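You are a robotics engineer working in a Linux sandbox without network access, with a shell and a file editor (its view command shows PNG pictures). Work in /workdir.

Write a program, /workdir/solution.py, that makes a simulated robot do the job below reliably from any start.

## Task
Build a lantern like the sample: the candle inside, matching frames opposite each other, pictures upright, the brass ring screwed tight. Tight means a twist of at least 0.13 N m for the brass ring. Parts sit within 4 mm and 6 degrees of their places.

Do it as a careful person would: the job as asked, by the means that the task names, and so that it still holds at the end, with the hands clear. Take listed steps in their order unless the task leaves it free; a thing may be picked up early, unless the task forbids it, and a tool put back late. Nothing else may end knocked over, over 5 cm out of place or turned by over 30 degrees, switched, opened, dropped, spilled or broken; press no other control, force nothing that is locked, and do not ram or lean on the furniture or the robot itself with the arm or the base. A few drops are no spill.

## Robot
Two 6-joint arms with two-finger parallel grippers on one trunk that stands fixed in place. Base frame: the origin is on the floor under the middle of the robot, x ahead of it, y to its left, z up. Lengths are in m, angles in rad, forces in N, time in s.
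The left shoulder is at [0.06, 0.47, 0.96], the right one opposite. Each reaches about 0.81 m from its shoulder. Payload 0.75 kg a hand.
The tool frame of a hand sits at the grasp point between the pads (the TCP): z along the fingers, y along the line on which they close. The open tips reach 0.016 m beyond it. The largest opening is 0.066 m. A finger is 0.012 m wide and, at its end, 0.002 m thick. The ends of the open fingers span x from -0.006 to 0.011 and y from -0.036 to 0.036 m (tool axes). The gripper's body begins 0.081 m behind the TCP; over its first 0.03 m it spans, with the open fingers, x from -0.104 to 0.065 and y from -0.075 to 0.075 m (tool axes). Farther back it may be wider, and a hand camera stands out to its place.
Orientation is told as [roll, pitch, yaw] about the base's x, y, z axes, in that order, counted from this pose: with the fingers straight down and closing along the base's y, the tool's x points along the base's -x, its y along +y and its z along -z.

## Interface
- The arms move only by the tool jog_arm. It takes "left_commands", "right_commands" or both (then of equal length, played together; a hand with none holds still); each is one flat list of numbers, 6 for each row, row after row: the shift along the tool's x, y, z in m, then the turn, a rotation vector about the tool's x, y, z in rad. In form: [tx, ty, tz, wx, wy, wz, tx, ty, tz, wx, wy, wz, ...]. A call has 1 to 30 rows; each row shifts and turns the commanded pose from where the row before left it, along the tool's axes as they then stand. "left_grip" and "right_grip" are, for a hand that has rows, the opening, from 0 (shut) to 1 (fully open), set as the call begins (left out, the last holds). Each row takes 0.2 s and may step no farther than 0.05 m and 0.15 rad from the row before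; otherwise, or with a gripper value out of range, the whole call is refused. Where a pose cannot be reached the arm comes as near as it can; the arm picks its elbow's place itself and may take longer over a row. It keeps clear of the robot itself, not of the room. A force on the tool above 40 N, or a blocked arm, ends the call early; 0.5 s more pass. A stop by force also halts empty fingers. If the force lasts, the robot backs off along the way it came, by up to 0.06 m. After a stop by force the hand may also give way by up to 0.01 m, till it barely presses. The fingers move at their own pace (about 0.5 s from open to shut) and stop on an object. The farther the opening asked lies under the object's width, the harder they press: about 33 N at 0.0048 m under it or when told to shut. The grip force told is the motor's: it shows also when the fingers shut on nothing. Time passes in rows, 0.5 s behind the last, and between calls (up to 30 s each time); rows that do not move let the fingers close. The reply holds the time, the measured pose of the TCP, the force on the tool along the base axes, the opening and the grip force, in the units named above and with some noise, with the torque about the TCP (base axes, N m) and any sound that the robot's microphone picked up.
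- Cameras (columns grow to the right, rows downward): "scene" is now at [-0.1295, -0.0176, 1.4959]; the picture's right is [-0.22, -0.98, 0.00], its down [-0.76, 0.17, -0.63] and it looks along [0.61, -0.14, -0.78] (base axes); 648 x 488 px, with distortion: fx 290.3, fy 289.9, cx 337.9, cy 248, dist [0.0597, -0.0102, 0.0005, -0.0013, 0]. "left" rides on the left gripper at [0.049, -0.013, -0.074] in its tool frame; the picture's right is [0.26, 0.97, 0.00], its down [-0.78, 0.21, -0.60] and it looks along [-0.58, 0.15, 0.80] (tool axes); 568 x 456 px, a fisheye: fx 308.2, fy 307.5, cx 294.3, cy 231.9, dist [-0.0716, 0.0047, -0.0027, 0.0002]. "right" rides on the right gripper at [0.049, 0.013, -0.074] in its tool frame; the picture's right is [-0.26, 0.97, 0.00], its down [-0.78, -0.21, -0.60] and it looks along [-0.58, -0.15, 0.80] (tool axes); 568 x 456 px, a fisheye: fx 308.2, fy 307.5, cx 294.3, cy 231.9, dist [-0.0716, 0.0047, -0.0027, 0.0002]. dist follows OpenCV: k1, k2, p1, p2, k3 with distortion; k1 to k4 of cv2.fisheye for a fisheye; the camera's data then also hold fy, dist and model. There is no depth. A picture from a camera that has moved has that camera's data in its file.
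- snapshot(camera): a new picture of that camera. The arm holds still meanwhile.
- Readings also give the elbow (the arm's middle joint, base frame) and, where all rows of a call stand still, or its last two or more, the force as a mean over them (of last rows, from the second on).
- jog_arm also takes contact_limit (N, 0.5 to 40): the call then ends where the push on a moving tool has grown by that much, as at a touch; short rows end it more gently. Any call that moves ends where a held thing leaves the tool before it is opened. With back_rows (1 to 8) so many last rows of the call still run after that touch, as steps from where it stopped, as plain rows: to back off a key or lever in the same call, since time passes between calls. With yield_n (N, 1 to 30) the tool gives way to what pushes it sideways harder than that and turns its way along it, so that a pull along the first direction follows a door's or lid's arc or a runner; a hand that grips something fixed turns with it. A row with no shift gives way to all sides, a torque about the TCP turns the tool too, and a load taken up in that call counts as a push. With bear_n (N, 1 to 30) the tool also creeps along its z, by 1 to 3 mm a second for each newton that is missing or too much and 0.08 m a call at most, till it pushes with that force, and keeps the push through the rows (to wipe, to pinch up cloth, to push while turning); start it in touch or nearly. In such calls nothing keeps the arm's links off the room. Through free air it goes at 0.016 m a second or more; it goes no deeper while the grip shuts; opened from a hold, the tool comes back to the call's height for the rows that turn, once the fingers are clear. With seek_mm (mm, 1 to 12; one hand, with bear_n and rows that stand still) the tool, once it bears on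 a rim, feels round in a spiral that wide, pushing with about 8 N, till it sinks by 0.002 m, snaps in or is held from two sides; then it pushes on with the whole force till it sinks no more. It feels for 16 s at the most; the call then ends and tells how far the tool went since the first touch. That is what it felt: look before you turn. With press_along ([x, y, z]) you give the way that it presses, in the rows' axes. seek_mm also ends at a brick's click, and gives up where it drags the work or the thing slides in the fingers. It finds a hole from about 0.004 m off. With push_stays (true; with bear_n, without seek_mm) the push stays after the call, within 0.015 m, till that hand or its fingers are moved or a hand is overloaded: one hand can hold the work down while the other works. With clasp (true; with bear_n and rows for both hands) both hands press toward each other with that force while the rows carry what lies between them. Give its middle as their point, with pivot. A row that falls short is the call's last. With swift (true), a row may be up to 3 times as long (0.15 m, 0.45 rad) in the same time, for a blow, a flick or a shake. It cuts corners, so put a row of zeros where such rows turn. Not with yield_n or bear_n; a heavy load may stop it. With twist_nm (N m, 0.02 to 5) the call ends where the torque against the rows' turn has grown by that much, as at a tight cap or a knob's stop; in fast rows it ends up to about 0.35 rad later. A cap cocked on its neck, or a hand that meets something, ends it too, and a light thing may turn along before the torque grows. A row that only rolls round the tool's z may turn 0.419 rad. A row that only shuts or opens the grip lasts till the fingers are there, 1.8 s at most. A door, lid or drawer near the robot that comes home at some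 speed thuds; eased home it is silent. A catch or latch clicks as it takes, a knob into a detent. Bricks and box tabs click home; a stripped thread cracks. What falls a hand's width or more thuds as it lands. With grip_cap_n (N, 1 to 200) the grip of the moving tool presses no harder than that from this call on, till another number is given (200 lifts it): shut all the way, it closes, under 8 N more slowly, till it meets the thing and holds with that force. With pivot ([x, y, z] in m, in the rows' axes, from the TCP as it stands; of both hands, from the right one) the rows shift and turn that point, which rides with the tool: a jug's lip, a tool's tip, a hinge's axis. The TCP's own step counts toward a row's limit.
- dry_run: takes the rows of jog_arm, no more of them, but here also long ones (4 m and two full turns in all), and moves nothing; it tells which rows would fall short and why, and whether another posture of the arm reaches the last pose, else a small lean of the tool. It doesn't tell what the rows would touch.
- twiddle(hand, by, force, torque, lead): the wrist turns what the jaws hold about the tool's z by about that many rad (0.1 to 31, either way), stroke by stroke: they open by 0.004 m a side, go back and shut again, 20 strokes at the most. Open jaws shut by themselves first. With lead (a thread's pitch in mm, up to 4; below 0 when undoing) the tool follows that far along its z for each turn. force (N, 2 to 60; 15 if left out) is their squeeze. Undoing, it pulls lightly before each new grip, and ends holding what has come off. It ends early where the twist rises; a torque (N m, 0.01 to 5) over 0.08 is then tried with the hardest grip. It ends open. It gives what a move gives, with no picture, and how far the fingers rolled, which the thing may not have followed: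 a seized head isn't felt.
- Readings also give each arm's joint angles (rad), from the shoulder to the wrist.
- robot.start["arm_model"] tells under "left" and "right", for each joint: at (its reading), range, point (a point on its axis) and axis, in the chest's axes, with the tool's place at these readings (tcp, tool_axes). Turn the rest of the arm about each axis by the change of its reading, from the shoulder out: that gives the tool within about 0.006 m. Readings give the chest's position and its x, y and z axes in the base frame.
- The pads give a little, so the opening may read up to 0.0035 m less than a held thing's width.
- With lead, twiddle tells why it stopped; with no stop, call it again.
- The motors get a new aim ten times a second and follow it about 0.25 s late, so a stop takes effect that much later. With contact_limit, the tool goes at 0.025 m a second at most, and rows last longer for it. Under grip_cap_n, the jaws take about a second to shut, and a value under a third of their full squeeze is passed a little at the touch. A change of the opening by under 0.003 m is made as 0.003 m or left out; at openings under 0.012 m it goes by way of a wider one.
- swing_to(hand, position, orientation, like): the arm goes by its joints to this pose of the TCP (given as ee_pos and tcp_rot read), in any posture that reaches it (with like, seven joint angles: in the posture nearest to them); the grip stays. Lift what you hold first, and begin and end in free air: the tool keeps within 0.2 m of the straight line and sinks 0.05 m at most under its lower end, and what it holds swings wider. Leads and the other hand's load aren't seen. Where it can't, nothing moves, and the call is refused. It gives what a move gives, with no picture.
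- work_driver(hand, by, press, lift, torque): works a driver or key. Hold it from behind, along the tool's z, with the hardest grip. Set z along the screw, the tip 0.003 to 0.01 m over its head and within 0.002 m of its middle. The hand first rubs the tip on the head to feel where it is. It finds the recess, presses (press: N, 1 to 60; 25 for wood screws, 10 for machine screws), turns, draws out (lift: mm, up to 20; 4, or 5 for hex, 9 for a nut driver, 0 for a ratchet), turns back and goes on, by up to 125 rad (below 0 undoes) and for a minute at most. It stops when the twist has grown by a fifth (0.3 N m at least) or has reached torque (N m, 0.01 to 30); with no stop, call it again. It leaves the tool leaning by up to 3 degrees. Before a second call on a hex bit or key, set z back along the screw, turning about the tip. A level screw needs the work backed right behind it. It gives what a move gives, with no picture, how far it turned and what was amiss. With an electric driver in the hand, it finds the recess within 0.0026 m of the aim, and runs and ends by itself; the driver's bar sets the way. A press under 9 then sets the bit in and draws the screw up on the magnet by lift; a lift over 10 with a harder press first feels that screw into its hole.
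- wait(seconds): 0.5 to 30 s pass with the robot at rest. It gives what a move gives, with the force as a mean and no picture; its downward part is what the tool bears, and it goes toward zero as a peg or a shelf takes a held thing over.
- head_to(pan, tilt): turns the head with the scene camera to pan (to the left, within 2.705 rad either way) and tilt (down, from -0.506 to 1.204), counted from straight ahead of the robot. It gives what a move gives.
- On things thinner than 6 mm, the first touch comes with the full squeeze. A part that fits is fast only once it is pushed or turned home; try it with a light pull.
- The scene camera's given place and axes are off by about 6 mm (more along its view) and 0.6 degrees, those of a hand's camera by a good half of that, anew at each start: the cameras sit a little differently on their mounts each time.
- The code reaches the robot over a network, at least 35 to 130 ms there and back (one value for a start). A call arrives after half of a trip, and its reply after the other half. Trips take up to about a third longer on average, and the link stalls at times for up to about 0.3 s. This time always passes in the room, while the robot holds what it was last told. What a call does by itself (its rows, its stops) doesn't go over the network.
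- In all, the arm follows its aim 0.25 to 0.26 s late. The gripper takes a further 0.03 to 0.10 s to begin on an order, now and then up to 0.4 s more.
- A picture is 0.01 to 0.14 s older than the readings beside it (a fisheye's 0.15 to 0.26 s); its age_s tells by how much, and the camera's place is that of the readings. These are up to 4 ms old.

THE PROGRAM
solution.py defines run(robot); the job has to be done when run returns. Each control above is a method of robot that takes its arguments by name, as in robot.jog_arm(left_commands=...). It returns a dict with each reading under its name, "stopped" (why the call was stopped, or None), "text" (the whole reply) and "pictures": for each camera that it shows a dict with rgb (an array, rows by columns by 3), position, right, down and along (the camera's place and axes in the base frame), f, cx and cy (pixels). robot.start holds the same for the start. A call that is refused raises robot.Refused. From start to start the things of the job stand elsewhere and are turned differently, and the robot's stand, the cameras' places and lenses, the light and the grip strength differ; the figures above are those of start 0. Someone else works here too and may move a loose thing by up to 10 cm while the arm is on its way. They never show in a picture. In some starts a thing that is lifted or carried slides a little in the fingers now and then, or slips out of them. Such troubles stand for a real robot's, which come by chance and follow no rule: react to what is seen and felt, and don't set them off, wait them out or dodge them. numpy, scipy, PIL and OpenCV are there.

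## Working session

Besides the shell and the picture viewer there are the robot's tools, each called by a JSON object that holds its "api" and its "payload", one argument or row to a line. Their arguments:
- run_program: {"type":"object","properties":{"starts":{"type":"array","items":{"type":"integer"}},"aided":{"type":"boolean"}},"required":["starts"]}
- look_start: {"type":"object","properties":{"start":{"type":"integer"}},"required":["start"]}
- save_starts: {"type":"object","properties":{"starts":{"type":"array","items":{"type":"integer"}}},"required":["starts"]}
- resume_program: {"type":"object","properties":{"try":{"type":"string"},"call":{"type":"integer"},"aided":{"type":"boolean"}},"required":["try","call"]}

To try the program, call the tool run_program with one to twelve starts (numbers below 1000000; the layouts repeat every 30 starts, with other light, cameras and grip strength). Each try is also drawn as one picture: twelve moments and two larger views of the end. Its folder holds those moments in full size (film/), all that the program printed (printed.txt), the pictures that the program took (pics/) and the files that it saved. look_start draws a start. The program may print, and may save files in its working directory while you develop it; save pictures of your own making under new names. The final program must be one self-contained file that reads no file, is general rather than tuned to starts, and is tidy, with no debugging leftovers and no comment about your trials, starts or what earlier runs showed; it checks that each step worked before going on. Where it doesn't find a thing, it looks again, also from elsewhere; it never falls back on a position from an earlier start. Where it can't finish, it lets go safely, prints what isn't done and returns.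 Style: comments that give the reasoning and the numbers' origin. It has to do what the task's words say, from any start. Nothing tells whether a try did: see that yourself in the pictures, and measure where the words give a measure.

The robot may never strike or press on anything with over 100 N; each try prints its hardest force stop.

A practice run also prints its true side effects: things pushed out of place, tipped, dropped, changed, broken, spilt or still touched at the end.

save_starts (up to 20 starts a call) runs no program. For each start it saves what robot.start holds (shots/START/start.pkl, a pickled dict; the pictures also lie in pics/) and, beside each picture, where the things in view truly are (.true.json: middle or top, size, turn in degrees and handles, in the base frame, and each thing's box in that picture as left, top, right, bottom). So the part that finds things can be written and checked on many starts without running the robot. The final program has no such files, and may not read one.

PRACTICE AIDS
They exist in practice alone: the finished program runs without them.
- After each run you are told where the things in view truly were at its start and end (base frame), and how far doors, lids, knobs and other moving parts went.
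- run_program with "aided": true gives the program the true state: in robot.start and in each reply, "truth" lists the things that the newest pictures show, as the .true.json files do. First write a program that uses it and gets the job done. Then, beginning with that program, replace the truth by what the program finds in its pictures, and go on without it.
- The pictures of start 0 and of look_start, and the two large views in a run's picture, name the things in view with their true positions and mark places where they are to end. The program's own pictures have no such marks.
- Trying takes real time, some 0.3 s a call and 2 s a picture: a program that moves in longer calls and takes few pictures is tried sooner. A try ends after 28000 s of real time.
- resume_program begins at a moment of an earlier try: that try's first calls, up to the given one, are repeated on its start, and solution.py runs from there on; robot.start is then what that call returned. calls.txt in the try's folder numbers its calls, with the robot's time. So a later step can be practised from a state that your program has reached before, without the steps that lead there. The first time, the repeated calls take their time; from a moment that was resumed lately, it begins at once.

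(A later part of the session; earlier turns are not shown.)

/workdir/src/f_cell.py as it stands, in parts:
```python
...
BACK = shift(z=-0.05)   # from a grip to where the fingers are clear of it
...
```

```bash
cd /workdir; grep -v calib runs/016_start30/notes.txt | cut -c1-200 | head -50; echo; grep -v calib runs/016_start31/notes.txt | cut -c1-150| head -16; echo;  grep -v calib runs/016_start32/notes.txt | cut -c1-200 | head -60
```

```text
[5] first 0.8255660916013439 [ 0.42 -0.1   0.75]
[27] rack 0.7865019921796846 [0.45 0.16 0.75]
[31] first 0.8972501039299942 [ 0.43 -0.1   0.75]
[53] search roof 0.93 [ 436.19 -386.69  755.86]
[56] search sample 0.84 [ 446.97 -588.88  897.89]
[59] search candle 0.5 [ 477.21 -261.65  753.75]
[63] measure base 0.83 [-0.48  0.01  0.05 -3.71  0.98 -0.99]
[66] take miss [ 0.32 -0.05  7.28  0.15  0.93 -1.69]
[67] width 0.0 25.5
[72] measure base 0.07 [  6.38 -12.62   0.07  -1.75  -2.01  19.73]
[72] ===== candle right tilt 0 0.0
[76] measure candle 0.57 [ 0.14 -0.03 -2.19  5.06 15.98 -0.  ]
[79] take miss [ 0.02 -0.18 -0.6  -0.7  -0.09  2.46]
[80] width 0.0368 32.9
[81] lifted [-1.29  0.41 -3.85] [-0.4 -2.  -5.5]
[87] sight 0.41 [-0.06 -0.09  2.74  1.25 10.09 -0.08] 0.11 [ -1.6    0.44  -4.59   0.82   4.23 -34.67] [  0.66   9.38   7.19 -12.29  -0.95   6.77]
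[92] sight 0.35 [ 0.13  0.21 -0.5   3.67 -3.    0.15] 0.14 [-4.41 -0.3  -0.06 -1.81 20.48  1.9 ] [11.7  -2.38 -3.95 -6.33 -1.96 23.82]
[95] hover [-1.94  0.84  2.36  1.27 10.58  0.31]
[96] try 0 [ 1.18 -0.86 -3.27  1.49 -4.93 -1.39]
[97] half [ 0.72 -0.78 -5.57  1.43 -5.66  0.63]
[98] down [  0.08  -1.   -10.22   1.63  -1.96   0.24]
[104] sight 0.34 [ 0.16 -0.26 -8.14  3.72 14.41  0.31] 0.14 [-2.88 -1.71  3.9  20.73  7.7  -1.01] [ 11.43   2.12 -10.17  -5.84 -10.18  24.91]
[104] final [  3.16  -1.8  -12.05 -13.32  28.51   1.17]
[108] ring spot [ 397.21 -260.01  766.  ] 0.78
[114] ring 0.77 [ 397.02 -261.29  778.29] 0.2545861813305752
[118] measure ring 0.61 [ 0.01  0.82 -0.38 11.31 -1.54  0.86]
[121] take miss [ 0.38 -1.25 -0.45  5.07  1.05  3.17]
[122] width 0.0051 32.8
[129] sight 0.41 [  1.41   0.68   4.24   1.81 -31.45   2.61] 0.92 [ 0.43  0.36  0.44 -1.19  0.95 -2.67] [-0.73  0.97 -2.35 -2.61  7.97 -8.82]
[135] sight 0.3 [  3.25   0.14  -2.89  -5.66 -91.65   2.18] 0.89 [-0.43 -0.25 -0.28  0.71  0.94  0.49] [-0.48  0.2  -1.28 -2.47  5.49 -7.17]
[138] hover [-0.49  0.54  1.52  1.17  3.03  2.14]
[139] try 0 [ 0.23 -0.55  0.76 -0.43 -2.37 -4.  ]
[143] sight 0.42 [-2.36 -0.3   0.82 -9.87 -5.24 -4.23] 0.88 [ 0.53 -0.07 -0.42  1.2   3.4  -0.92] [ -0.7    2.62  -1.36   3.73  10.8  -14.06]
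[143] seen [ -2.76  -0.39   2.   -10.3   -7.59  -8.24]
[148] sight 0.43 [ 0.95 -0.69  1.47 -3.16 45.24 -2.85] 0.92 [ 0.19  0.36  0.37 -1.48 -1.42  0.56] [  0.71   1.19  -1.15  -0.38   6.   -10.9 ]
[151] hover [ 0.32  0.08  2.71  0.8  -2.49  1.62]
[152] try 1 [-0.01 -0.29 -2.51 -0.38 -2.95  1.75]
[156] sight 0.44 [-0.77  0.33  0.65  3.83  1.11  2.04] 0.88 [-0.61 -0.04  0.37 -0.3  -2.45 -1.72] [-2.    2.14 -1.39  2.51 10.62 -8.98]
[156] seen [-0.07 -0.27 -2.24  3.44 -1.84  3.79]
[158] press [-0.03 -0.19  5.24] [ 0.08 -0.56  5.23] [ 2.   0.7 16. ]
[159] turn 0 1 5 0.15 [   -1.42     0.54     4.97     2.67    -5.06 -1049.6 ] lag -2.0 [8.2 1.6 2.7] [-0.08  0.18  0.07] 0.0048
[160] turn 0 2 5 0.15 [   -0.63     0.16     4.88     5.57    -3.77 -2090.96] lag 3.8 [8.3 3.  1.1] [-0.14  0.22  0.1 ] 0.0048
[161] turn 0 3 5 0.15 [   -0.49    -0.55     4.8      8.73   -11.62 -3139.9 ] lag 2.1 [9.6 0.8 0.4] [0.04 0.08 0.  ] 0.0048
[167] sight 0.51 [  0.12   0.15  -1.18   0.98  20.98 -18.18] 0.84 [-0.99 -0.41 -0.45  0.7  -4.49 -4.97] [-1.19  0.42 -0.48 -1.54  7.51 -6.57]
[167]    rel [    0.96     0.13     4.56    38.13     5.52 -2725.34] roof [-0.99 -0.41 -0.45  0.7  -4.49 -4.97]
[171] press [-0.89 -0.51  5.21] [-0.85 -0.53  5.2 ] [ 3.2  0.4 18.2]
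[172] turn 1 1 5 0.15 [   -1.4      0.18     4.98     1.45    -4.54 -1052.21] lag -4.7 [5.8 1.4 5.6] [-0.01  0.11  0.04] 0.0048
[173] turn 1 2 5 0.15 [   -1.59    -0.02     4.85     2.99    -4.89 -2092.91] lag 1.8 [5.5 0.5 5.2] [-0.04  0.25  0.05] 0.0048
[174] turn 1 3 5 0.15 [   -0.75     0.02     4.52    10.12    -4.23 -3137.18] lag 4.5 [8.4 0.7 3.6] [-0.03  0.22 -0.01] 0.0048
[180] sight 0.53 [-0.01 -0.   -2.75 -0.79 -0.94  8.71] 0.84 [ 1.18  0.94 -0.01  1.5   1.49 -9.32] [ -1.79   2.07  -1.27   3.89  11.9  -10.49]

[5] first 0.87640144771825 [ 0.33 -0.08  0.75]
[26] rack 0.8532621147004583 [0.34 0.19 0.75]
[30] first 0.8834071590156328 [ 0.34 -0.07  0.75]
[52] search roof 0.88 [ 342.44 -330.99  755.3 ]
[55] search sample 0.88 [ 400.45 -565.93  896.69]
[58] search candle 0.52 [ 391.98 -211.76  753.5 ]
[62] measure base 0.82 [-0.68  0.85 -0.17 -3.33  2.14 -0.04]
[65] take miss [ 0.05  0.67  7.43 -4.95  3.72  0.5 ]
[66] width 0.0 22.9
[71] measure base 0.09 [  2.11  -9.71  -1.39   3.09  -0.89 -48.27]
[71] ===== candle right tilt 0 0.0
[75] measure candle 0.59 [ 0.57  0.78 -2.12  1.49 14.29  0.  ]
[78] take miss [ 0.04  0.08 -0.86  0.45 -0.35 -0.13]
[79] width 0.0357 29.7
[80] lifted [ 0.18 -0.28 -0.68] [-0.1 -0.3 -5.9]
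[86] sight 0.55 [-0.66  0.25  2.19  1.7   3.52  0.4 ] 0.19 [   3.08    8.32   12.44    4.28  -13.43 -200.21] [ -2.45   0.02 -23.54 -15.35   3.88   3.7

[5] first 0.8995568772438259 [ 0.34 -0.11  0.75]
[27] rack 0.8467939022617536 [0.35 0.13 0.75]
[31] first 0.8737108222923506 [ 0.34 -0.09  0.75]
[53] search roof 0.92 [ 350.19 -389.55  754.5 ]
[56] search sample 0.91 [ 357.11 -615.6   895.82]
[59] search candle 0.71 [ 354.35 -259.67  753.18]
[63] measure base 0.84 [-0.44  0.04 -0.07 -2.36  0.26 -0.69]
[66] take miss [-1.21  0.07 -0.84 -0.76 -8.55  1.21]
[67] width 0.0241 21.1
[72] measure base 0.83 [ -1.89  -0.82   0.49 -10.31   6.72 -31.22]
[72] ===== candle right tilt 0 0.0
[76] measure candle 0.56 [ 0.43 -1.01 -2.12  3.82 15.99 -0.  ]
[79] take miss [ 0.16  0.65  0.74 -0.5   5.18 -1.67]
[80] width 0.0359 21.2
[81] lifted [ 0.5   0.33 -0.32] [-0.9 -1.4 -4.9]
[87] sight 0.43 [-0.72  0.02  2.86 10.02 -5.65 -0.52] 0.88 [-0.28  0.39 -0.05 -2.59  2.08 -0.36] [ 0.98  1.1  -0.76  1.82 -4.71 -4.73]
[92] sight 0.44 [ 0.32  0.18 -0.06  1.67  1.68 -0.35] 0.88 [ 0.17 -0.29 -0.16  1.26 -2.4  -0.46] [ 0.91  5.99 -0.04 14.02 -5.52 -5.48]
[95] hover [-0.58  0.23  2.56 -1.06 -1.43 -5.92]
[96] try 0 [ 0.02 -0.88 -3.21  2.45 -1.02  0.07]
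[97] half [ 0.1  -0.79 -5.01  2.5  -0.91  0.22]
[98] down [ 0.12 -0.57 -9.62  2.65 -0.7   0.63]
[104] sight 0.61 [ -0.27   0.59  -5.01  37.65 -10.21   0.43] 0.87 [ 0.06  0.06  0.26  2.15 -2.38 -1.38] [-1.3  -2.82 -0.2  -8.03 -2.48  4.34]
[104] final [-0.31  0.59 -5.26 38.65 -7.13  1.74]
[111] ring spot [ 453.33 -298.22  766.  ] 0.59
[117] ring 0.7 [ 459.53 -291.36  757.82] 99.26617011021706
[117] ===== ring tilt 0 99
[121] measure ring 0.63 [   1.37   -0.29   -0.75  -35.4    -2.65 -102.44]
[124] take miss [-0.58 -1.88  4.4   6.77 -2.72  4.4 ]
[125] width 0.0298 20.8
[130] set [ 1.15 -0.26  3.91 -1.15 -1.13 -4.07] 0.0223
[135] ring spot [ 343.34 -248.79  766.  ] 0.81
[141] ring 0.85 [ 342.88 -244.45  762.42] 104.46198168241823
[141] ===== ring tilt 47 16
[146] measure ring 0.7 [ -1.1   -0.59  -3.67 -12.79  -3.98  -5.02]
[149] take miss [-0.23 -0.7   0.03 -0.46 -4.17  1.94]
[150] width 0.0233 21.1
[155] set [-0.57 -0.05  0.71 -0.94 -2.04  0.75] 0.0231
[160] ring spot [ 360.72 -258.36  766.  ] 0.67
[166] ring 0.71 [ 360.68 -258.95  777.37] 0.9076847132410416
[170] measure ring 0.55 [  0.89  -1.03  -0.63   2.27  -0.36 -18.08]
[173] take miss [ 0.39  0.23 -0.31  0.7   0.77  0.79]
[174] width 0.0231 20.8
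[181] sight 0.53 [-1.78  0.21  3.34  2.75 32.78 -1.52] 0.93 [ -1.39   4.82   1.05   2.04  -4.37 -91.35] [-2.87  0.11  1.72 -4.75 12.61  3.  ]
[187] sight 0.5 [-0.15 -0.05 -0.53  2.04  2.58 -1.73] 0.89 [-0.21 -0.12 -0.49  2.87  1.55 -0.88] [-1.48  0.88  2.08 -1.06  8.42  2.58]
[190] hover [-0.33 -0.29  2.04 -0.49 -0.55  1.2 ]
[191] try 0 [-0.38  0.95 -3.1  -0.15  5.34  3.3 ]
[195] sight 0.52 [ 0.06 -0.04 -0.05  4.58 -8.89  1.74] 0.87 [-0.22  0.49  0.36 -2.38 -5.1   2.13] [-0.04  0.38  3.06 -1.75  3.18  3.33]
[195] seen [-0.03  0.1  -3.51  4.45 -3.54  5.03]
[197] press [ 1.21 -0.11  4.51] [ 0.99 -0.36  4.44] [6.1 1.2 8. ]
[198] turn 0 1 5 0.15 [    0.67    -0.51     4.18     2.42    -1.23 -1042.76] lag 4.4 [-1.6 -0.7  2.9] [ 0.01 -0.13  0.03] 0.0231
[199] turn 0 2 5 0.15 [    0.76    -0.7      3.86    -0.35     1.65 -2093.11] lag 1.3 [-4.8  0.2  4. ] [ 0.05 -0.11  0.07] 0.0231
[199] turn 0 3 5 0.15 [    0.76    -0.7      3.86    -0.35     1.65 -2093.11] lag 1.3 [-4.8  0.2  4. ] [ 0.05 -0.11  0.07] 0.0231
[199] time_s: 331.5
left_ee_pos: [0.284, -0.2113, 0.9358]
left_tcp_rot: [-0.037, -0.881, -1.349]
left_ft_force: [-1.4, 3.5, 0.5]
left_ft_torque: [-0.01, 0.0, 0.02]
left_gripper_width: 0.0659
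left_finger_force: 0.1
left_joint angles: [1.215, 0.873, 0.0, 0.846, 0.262, 0.565, -0.309]
```

```bash
cd /workdir
for s in 30 32 37; do echo == $s; grep -E "turn|rel|!!|=====|width|try|seen|TROUBLE|\[\{" runs/016_start$s/notes.txt | grep -v "^left_\|^right_" | awk '/turn/ && !/turn [0-9]+ 3/ && stop==0 {last=$0; next} /!!/{stop=1} {print}' | sed 's/  */ /g' | cut -c1-230 | tail -n +4; done | head -150
```

```text
== 30
[96] try 0 [ 1.18 -0.86 -3.27 1.49 -4.93 -1.39]
[122] width 0.0051 32.8
[139] try 0 [ 0.23 -0.55 0.76 -0.43 -2.37 -4. ]
[143] seen [ -2.76 -0.39 2. -10.3 -7.59 -8.24]
[152] try 1 [-0.01 -0.29 -2.51 -0.38 -2.95 1.75]
[156] seen [-0.07 -0.27 -2.24 3.44 -1.84 3.79]
[161] turn 0 3 5 0.15 [ -0.49 -0.55 4.8 8.73 -11.62 -3139.9 ] lag 2.1 [9.6 0.8 0.4] [0.04 0.08 0. ] 0.0048
[167] rel [ 0.96 0.13 4.56 38.13 5.52 -2725.34] roof [-0.99 -0.41 -0.45 0.7 -4.49 -4.97]
[174] turn 1 3 5 0.15 [ -0.75 0.02 4.52 10.12 -4.23 -3137.18] lag 4.5 [8.4 0.7 3.6] [-0.03 0.22 -0.01] 0.0048
[180] rel [ 0.64 0.09 4.04 13.28 -1.54 -2695.89] roof [ 1.18 0.94 -0.01 1.5 1.49 -9.32]
[187] turn 2 3 5 0.15 [ 0.8 -0.34 4.23 -17.88 12.4 3140.95] lag -0.2 [7.1 0.1 0.7] [0.08 0. 0.02] 0.0048
[193] rel [ 0.74 0.12 3.69 18.78 6.6 -2715.14] roof [-1.28 -1.38 0.19 -1.69 -2.45 -2.5 ]
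[200] turn 3 3 5 0.15 [ 0.45 0.91 3.34 13.93 -4.06 -3138.56] lag 3.0 [7.5 2.1 3. ] [0.02 0.2 0. ] 0.0048
[206] rel [ 0.74 0.1 3.09 7.22 0.41 -2675.74] roof [ 2.75 1.59 0.02 0.2 1.16 -15.11]
[213] turn 4 3 5 0.15 [ 1.48 -0.29 3.25 18.19 -10.79 -3138.62] lag 3.2 [9.2 0.4 1.7] [-0.03 0.16 0. ] 0.0048
[219] rel [ 0.71 0.08 2.63 11.68 0.2 -2661.76] roof [-2.94 -0.71 -0.05 -0.14 0.27 -9.35]
[226] turn 5 3 5 0.15 [ 0.29 1.67 2.08 5.69 -8.47 -3132.43] lag 9.5 [6.7 1.9 3.3] [-0.03 0.22 0.07] 0.0048
[232] rel [ 0.75 0.16 2.03 23.65 5.44 -2672.16] roof [ 3.25 1.15 -0.05 0.26 0.83 -25.44]
[239] turn 6 3 5 0.15 [ 2.44 0.02 2.24 21.43 -13.23 -3139.2 ] lag 2.7 [10.2 0.4 1.9] [-0.05 0.15 0.01] 0.0048
[245] rel [ 0.57 0.12 1.67 3.93 1.31 -2643.26] roof [-2.26 -0.88 0.08 -0.55 -1.22 -6.66]
[252] turn 7 3 5 0.15 [ 1.44 1.46 1.6 16.61 -14.05 -3129.24] lag 12.7 [6.6 1.7 4. ] [-0.04 0.21 0.2 ] 0.0051
[258] rel [ 0.76 0.28 1.17 36.54 13.05 -2598.23] roof [ 2.32 1.89 -0.06 0.71 2. -59.16]
[270] rel [ -2.89 2.82 -3.24 -29.83 -52.83 -278.76] roof [ -1.48 1.09 3.06 37.6 18.37 -71.69]
[283] rel [ 0.47 1.09 -5.47 -40.52 2.59 1646.05] roof [ -1.08 -2.03 4. -6.01 -6.54 -119.94]
[293] turn 10 3 12 0.3 [ -1.58 2.7 -2.33 -5.47 7.8 -3140.65] lag 0.6 [ 7.4 1.2 -2.6] [0.01 0.16 0.02] 0.0
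[299] rel [ 7.02 1.79 2.64 34.21 -9.91 -1237.17] roof [ -3.65 2.7 -0.55 -5.81 -10.14 -69.82]
[309] turn 11 3 12 0.3 [ -1.92 2.73 0.6 -3.17 9.03 -3140.95] lag 0.2 [ 7.6 1.8 -2.6] [ 0.02 0.19 -0.02] 0.0
[315] rel [ 7.85 6.09 5.64 64.04 -21.73 -1181.93] roof [ -0.79 -5.6 1.52 -32.64 23.36 -243.49]
[325] turn 12 3 12 0.3 [ -3.07 2.06 1.99 -3.15 13.06 -3131.91] lag 9.0 [ 7. 2.1 -2.4] [ 0.02 0.05 -0.01] 0.0
[331] rel [ 7.68 7. 2.13 57.73 -11.47 -1186.31] roof [ 0.53 -2.89 2.46 -3.44 -4.58 17.88]
[341] turn 13 3 12 0.3 [ -4.12 3. 3.32 0.59 9.02 -3135.13] lag 6.0 [ 5.8 1.2 -3.3] [0.04 0. 0.02] 0.0
[347] rel [ 8.03 9.76 3.33 66.7 -13.99 -1156.19] roof [ -1.56 -3.53 0.39 -4.25 4.87 -35.87]
[357] turn 14 3 12 0.3 [ -4.53 2.5 5.63 1.37 17.47 -3140.74] lag -0.1 [ 5.6 0.1 -1.9] [ 0.03 0.11 -0.04] 0.0
[363] rel [ 6.97 14.81 0.04 81.19 -3.55 -1112.11] roof [ 0.74 -4.16 5.41 -17.1 3.15 -48.86]
[373] turn 15 3 12 0.3 [ -5.32 3.37 7.04 3.46 20.13 -3130.55] lag 9.9 [ 7.3 1.6 -1.7] [0.01 0.2 0. ] 0.0
[379] rel [ 7.62 17.75 11.19 90.19 24.17 -1024.35] roof [ -1.24 -5.71 -8.38 -18.69 -15.07 -84.03]
[389] turn 16 3 12 0.3 [ -5.43 3.44 8.72 -5.87 18.99 -3133.61] lag 7.0 [ 6.4 0.3 -2.1] [-0.01 0.17 -0.04] 0.0
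[395] rel [ 5.97 25.03 22.87 55.44 12.49 -911.81] roof [ -1.34 -5.97 -10.47 34.88 -5.16 -116.46]
[405] turn 17 3 12 0.3 [ -6.6 2.65 11.1 4.47 11.12 -3136.18] lag 4.8 [ 5.5 1.3 -2.5] [ 0.03 -0.01 -0.02] 0.0
[411] rel [ 4.46 20.08 23.98 62.68 14.11 -904.9 ] roof [ 1.3 0.08 -0.15 -3.5 -1.57 -2.57]
[416] [{'name': 'lantern roof', 'centre': [0.389, -0.384, 0.789], 'size': [0.146, 0.146, 0.066], 'yaw': -143.0, 'tilt': 0, 'foot_top_z': [0.756, 0.822]}, {'name': 'brass ring', 'centre': [0.389, -0.384, 0.838], 'size': [0.038, 0.0
== 32
[96] try 0 [ 0.02 -0.88 -3.21 2.45 -1.02 0.07]
[117] ===== ring tilt 0 99
[125] width 0.0298 20.8
[141] ===== ring tilt 47 16
[150] width 0.0233 21.1
[174] width 0.0231 20.8
[191] try 0 [-0.38 0.95 -3.1 -0.15 5.34 3.3 ]
[195] seen [-0.03 0.1 -3.51 4.45 -3.54 5.03]
[199] turn 0 3 5 0.15 [ 0.76 -0.7 3.86 -0.35 1.65 -2093.11] lag 1.3 [-4.8 0.2 4. ] [ 0.05 -0.11 0.07] 0.0231
[205] rel [ -0.27 -0.05 3.93 11.76 7.54 -1701.26] roof [ 1.62 0.91 -0.5 -1.08 3.25 -6.61]
[215] turn 1 3 8 0.2 [ 3.29 -4.78 9.27 -16.39 22.99 3135.41] lag -6.3 [-3.8 0.4 17.5] [0.07 0.1 0.02] 0.0053
[221] rel [ -0.31 -0.07 3.39 16.05 11.85 -1708.35] roof [ 3.01 -0.02 0.38 -3.08 1.27 0.28]
[231] turn 2 3 8 0.2 [ 4.32 -5.52 8.83 -29.04 23.6 3136.64] lag -4.9 [-3.4 1.7 15.7] [ 0.22 -0.24 0.01] 0.0053
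[237] rel [ -0.19 -0.04 2.62 32.95 14.63 -1714.51] roof [ 1.02 -1.1 0.17 0.11 0.09 -5.35]
[247] turn 3 3 8 0.2 [ 2.02 -4.17 8.24 -19.69 22.14 3131.16] lag -10.5 [-7.8 -0.3 21.5] [0.07 0.06 0.03] 0.0053
[253] rel [ -0.31 -0.03 2.28 27.82 15.93 -1729.26] roof [-1.84 -0.09 -0.37 -0.51 0.41 5.52]
[263] turn 4 3 8 0.2 [ 1.99 -4.97 7.92 -24.86 22.41 3134.14] lag -7.5 [-6.8 1.4 19.3] [ 0. -0.23 0.1 ] 0.0053
[269] rel [ -0.23 0.06 1.78 32.08 16.47 -1731.96] roof [ 1.3 -0.81 0.35 -0.49 0.95 -4.96]
[279] turn 5 3 8 0.2 [ 2.41 -5.19 7.31 -30.06 18.26 3127.85] lag -13.7 [-6.9 1.5 18.8] [ 0.02 -0.16 0.13] 0.0053
[285] rel [ 1.13 -4.44 -0.84 22.85 1.45 -1804.84] roof [-0.97 1.94 -0.09 1.85 2.03 9.02]
[295] turn 6 3 8 0.2 [ -4.94 -0.01 -2.34 10.59 -19.7 3112.97] lag -28.3 [-5.9 -3.5 8. ] [0.06 0.1 0.02] 0.0223
[301] rel [ -0.37 -0.88 -0.52 27.35 -1.8 -1654.67] roof [-1.45 -3.04 -0.02 2.48 -5.51 -3.84]
[311] turn 7 3 8 0.2 [ -3.12 -1.08 -2.03 -3.67 -10.54 3122.15] lag -19.2 [-3.1 -1.4 6.9] [ 0.01 -0.25 0.06] 0.0223
[317] rel [ -0.35 0.05 0.59 3.08 8.32 -1405.49] roof [-1.48 -1.12 -0.12 -0.39 0.52 2.4 ]
[327] turn 8 3 8 0.2 [ -3.09 4.77 -6.39 -7.89 38.19 -3137.85] lag 4.1 [-7.1 -0.4 3.9] [-0.06 -0.16 0.42] 0.0273
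[333] rel [ -1.52 2.41 0.56 -44.11 15.26 -1432.6 ] roof [ -2.42 -0.89 -0.55 24.25 -3.32 -419.1 ]
[346] rel [ -4.62 -7.54 -6.64 -46.21 51.65 840.96] roof [ -7.9 2.75 0.9 -21.47 -2.33 -268.33]
[346] TROUBLE a pose is out of reach of the right arm
== 37
[96] try 0 [ 0.28 0.02 -4.24 -2.07 0.02 -0.65]
[114] ===== ring tilt 47 10
[122] width 0.0222 33.5
[147] width 0.0048 33.2
[164] try 0 [ 0.39 -0.19 -1.77 -2.42 -1.4 -6.5 ]
[168] seen [-0.17 -0.16 -3.79 -2.33 4.99 -5.52]
[173] turn 0 3 5 0.15 [ 0.97 -1.16 3.52 4.99 0.66 -3135.1 ] lag 6.5 [-4.7 -0.3 6.8] [-0.01 0. 0.12] 0.0048
[179] rel [ 0.28 -0.1 3.88 -16.65 3.85 -2755.14] roof [ 1.81 -0.28 -0.03 2.25 -4.6 -6.07]
[186] turn 1 3 5 0.15 [ 2.55 -1.88 3.09 14.28 1.21 -3138.3 ] lag 3.3 [-3.5 -0.5 4.5] [ 0.03 -0.23 0.06] 0.0052
[192] rel [ 0.12 -0.18 3.25 12.41 -4.05 -2763.02] roof [-0.15 0.07 -0.43 3.04 2.55 -9.72]
[199] turn 2 3 5 0.15 [ 2.41 -1.69 2.38 10.59 4.26 -3136.89] lag 4.7 [-5. -1.4 4.7] [-0.08 -0.19 0.1 ] 0.0052
[205] rel [ 0.21 -0.09 2.81 7.62 -4.18 -2746.06] roof [-0.44 -0.77 0.14 -0.48 -0. -5.16]
[212] turn 3 3 5 0.15 [ 1.3 -2.22 2.81 2.34 3.03 -3137.32] lag 4.3 [-8. -1.7 8.4] [ 0.01 -0.03 0.04] 0.0048
[218] rel [ 0.19 -0.07 2.35 24.2 1.03 -2747.56] roof [ 1.59 0.42 -0.38 1. -0.05 -5.73]
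[225] turn 4 3 5 0.15 [ 2.5 -2.31 2.01 0.74 -3.69 3139.15] lag -2.4 [-1.7 -0.7 5.1] [ 0.06 -0.01 -0.01] 0.0052
[231] rel [ 0.2 -0.1 2.02 17.08 -0.7 -2746.32] roof [ 0. -0.09 0.21 -0.42 0.11 -4.87]
[238] turn 5 3 5 0.15 [ 3.32 -2.79 2.78 -4.19 -5.41 3141.02] lag -0.5 [-1.8 -0.7 8.8] [-0.02 0.24 0.04] 0.0048
[244] rel [ 0.38 -0.03 1.65 -1.61 1.92 -2735.17] roof [ 0.61 -0.17 -0.43 0.43 -4.8 1.27]
[251] turn 6 3 5 0.15 [ 3.22 -2.93 2.39 -0.12 4.17 -3133.58] lag 8.0 [-4.6 -0.6 6.6] [ 0.02 -0.02 0.06] 0.0048
[257] rel [ 0.27 -0.07 1.13 18.44 3.81 -2730.06] roof [ 0.67 -0.52 0.28 -0.71 4.35 -1.56]
[264] turn 7 3 5 0.15 [ 3.99 -3.09 3.08 3.27 3.97 -3105.62] lag -0.0 [ 0.8 -0.2 4.6] [-0.11 0.05 0.05] 0.0048
[270] rel [ 0.21 0.07 1.14 -18.73 3.61 -2628.94] roof [ 0.41 -0.75 -0.43 0.81 -0.77 -28.56]
[283] rel [ 2.37 5.73 7.87 -38.38 3.5 -1113.55] roof [-3.43 0.56 -0.52 4.32 -9.44 -7.52]
[293] turn 9 3 12 0.3 [ -0.12 2.02 -2.74 2.38 -7.84 3109.36] lag -32.1 [-4.8 -2.1 0.3] [ 0.09 -0.16 -0.05] 0.0
[299] rel [ 1.8 2.87 9.13 -20.7 0.18 -1093.66] roof [-1. 1.82 -2.05 1.64 3.7 21.07]
[309] turn 10 3 12 0.3 [ 0.74 1.08 -3. -5.68 -6.69 3109.55] lag -32.0 [-3.3 -0.2 0.5] [-0.01 -0.03 0.02] 0.0
[315] rel [ 5.4 0.18 9.64 6.01 -33.53 -1287.43] roof [ 1.12 1.56 -0.66 8. 10.41 140.57]
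[325] turn 11 3 12 0.3 [ -0.12 0.78 -2.09 -3.36 -7.85 3109.7 ] lag -31.8 [-5.7 -1.2 0.4] [ 0.07 -0.21 -0.04] 0.0
[331] rel [ 7.8 -2.19 13.52 9.41 -31.53 -1355.55] roof [ -3.25 0.66 -2.93 -8.75 3.09 122. ]
[341] turn 12 3 12 0.3 [ 0.68 -0.02 -1.5 -5.52 -5.24 3108.8 ] lag -32.7 [-2.2 0.4 0.7] [-0.05 -0.06 0.04] 0.0
[347] rel [ 5.98 -8.02 16.5 25.5 -40.57 -1550.56] roof [ 0.45 3.78 6.28 -1.87 8.28 144.53]
[357] turn 13 3 12 0.3 [ 0.13 -0.77 -1.1 -5.42 -4.88 3110.77] lag -30.8 [-4.6 0. 0.4] [-0.06 -0.11 0.06] 0.0
[363] rel [ 2.13 -8.5 8.43 26.49 -46.49 -1530.3 ] roof [ 0.13 0.18 0.7 2.15 -2.54 4.81]
[373] turn 14 3 12 0.3 [ 0.18 -1.29 -0.39 -2.86 -3.61 3106.26] lag -35.3 [-5. -1.1 0.9] [ 0.06 -0.14 -0.03] 0.0
[379] rel [ 11.76 -8.45 12.98 9.27 -39.59 -1568.14] roof [ 0.57 0.31 0.15 1.82 -7.27 2.93]
[389] turn 15 3 12 0.3 [ -0.29 -1.65 0.19 -0.65 0.43 3096.57] lag -45.0 [-5.3 -0.7 0. ] [ 0.06 -0.16 0.01] 0.0
[395] rel [ 7.27 -8.15 10.81 23.07 -51.98 -1601.44] roof [-0.87 -0.07 -0.33 -1.59 8.99 -4.92]
[405] turn 16 3 12 0.3 [ -0.29 -2.14 0.69 -2.44 -1.17 3098.39] lag -43.2 [-6.1 -0.2 0.1] [ 0.06 -0.19 -0.02] 0.0
[411] rel [ 7.98 -8.56 10.42 30.36 -53.13 -1619.43] roof [-0.05 -0.03 0.18 -0.44 -0.49 1.51]
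[421] turn 17 3 12 0.3 [ -0.59 -2.96 0.7 -1.08 3.3 3095.58] lag -46.0 [-6.4 -1.3 0.8] [ 0.09 -0.13 0.03] 0.0
[427] rel [ 18.29 -7.65 16.82 7.85 -36.98 -1453.5 ] roof [ 0.25 -0.41 -0.7 1.14 -1.07 -1.81]
[432] [{'name': 'lantern roof', 'centre': [0.389, -0.402, 0.789], 'size': [0.146, 0.146, 0.066], 'yaw': -158.0, 'tilt': 0, 'foot_top_z': [0.756, 0.822]}, {'name': 'brass ring', 'centre': [0.389, -0.402, 0.838], 'size': [0.038, 0.0
```

```bash
cd /workdir && wc -l src/* dev/*.py && cat dev/mk.sh
```

```text
    95 src/a_geometry.py
   289 src/b_arm.py
   235 src/c_shapes.py
   306 src/d_vision.py
    62 src/e_survey.py
   138 src/f_cell.py
   329 src/g_job.py
    38 dev/dbg.py
    22 dev/dry.py
    23 dev/e1.py
    50 dev/e10.py
    40 dev/e11.py
    29 dev/e2.py
    18 dev/e3.py
    22 dev/e4.py
    45 dev/e5.py
    40 dev/e6.py
    34 dev/e7.py
    59 dev/e8.py
    23 dev/e9.py
    22 dev/fake.py
    50 dev/fit0.py
    27 dev/kin0.py
    11 dev/m.py
    17 dev/mont.py
    52 dev/off.py
    20 dev/setup.py
    20 dev/summ.py
    30 dev/tune.py
    34 dev/vis0.py
    24 dev/xk.py
    44 dev/xlib.py
  2248 total
#!/bin/bash
# usage: mk.sh [extra files]  -> solution.py
cd /workdir; cat src/[a-z]_*.py "$@" > solution.py; python3 -m py_compile solution.py && wc -l solution.py
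```

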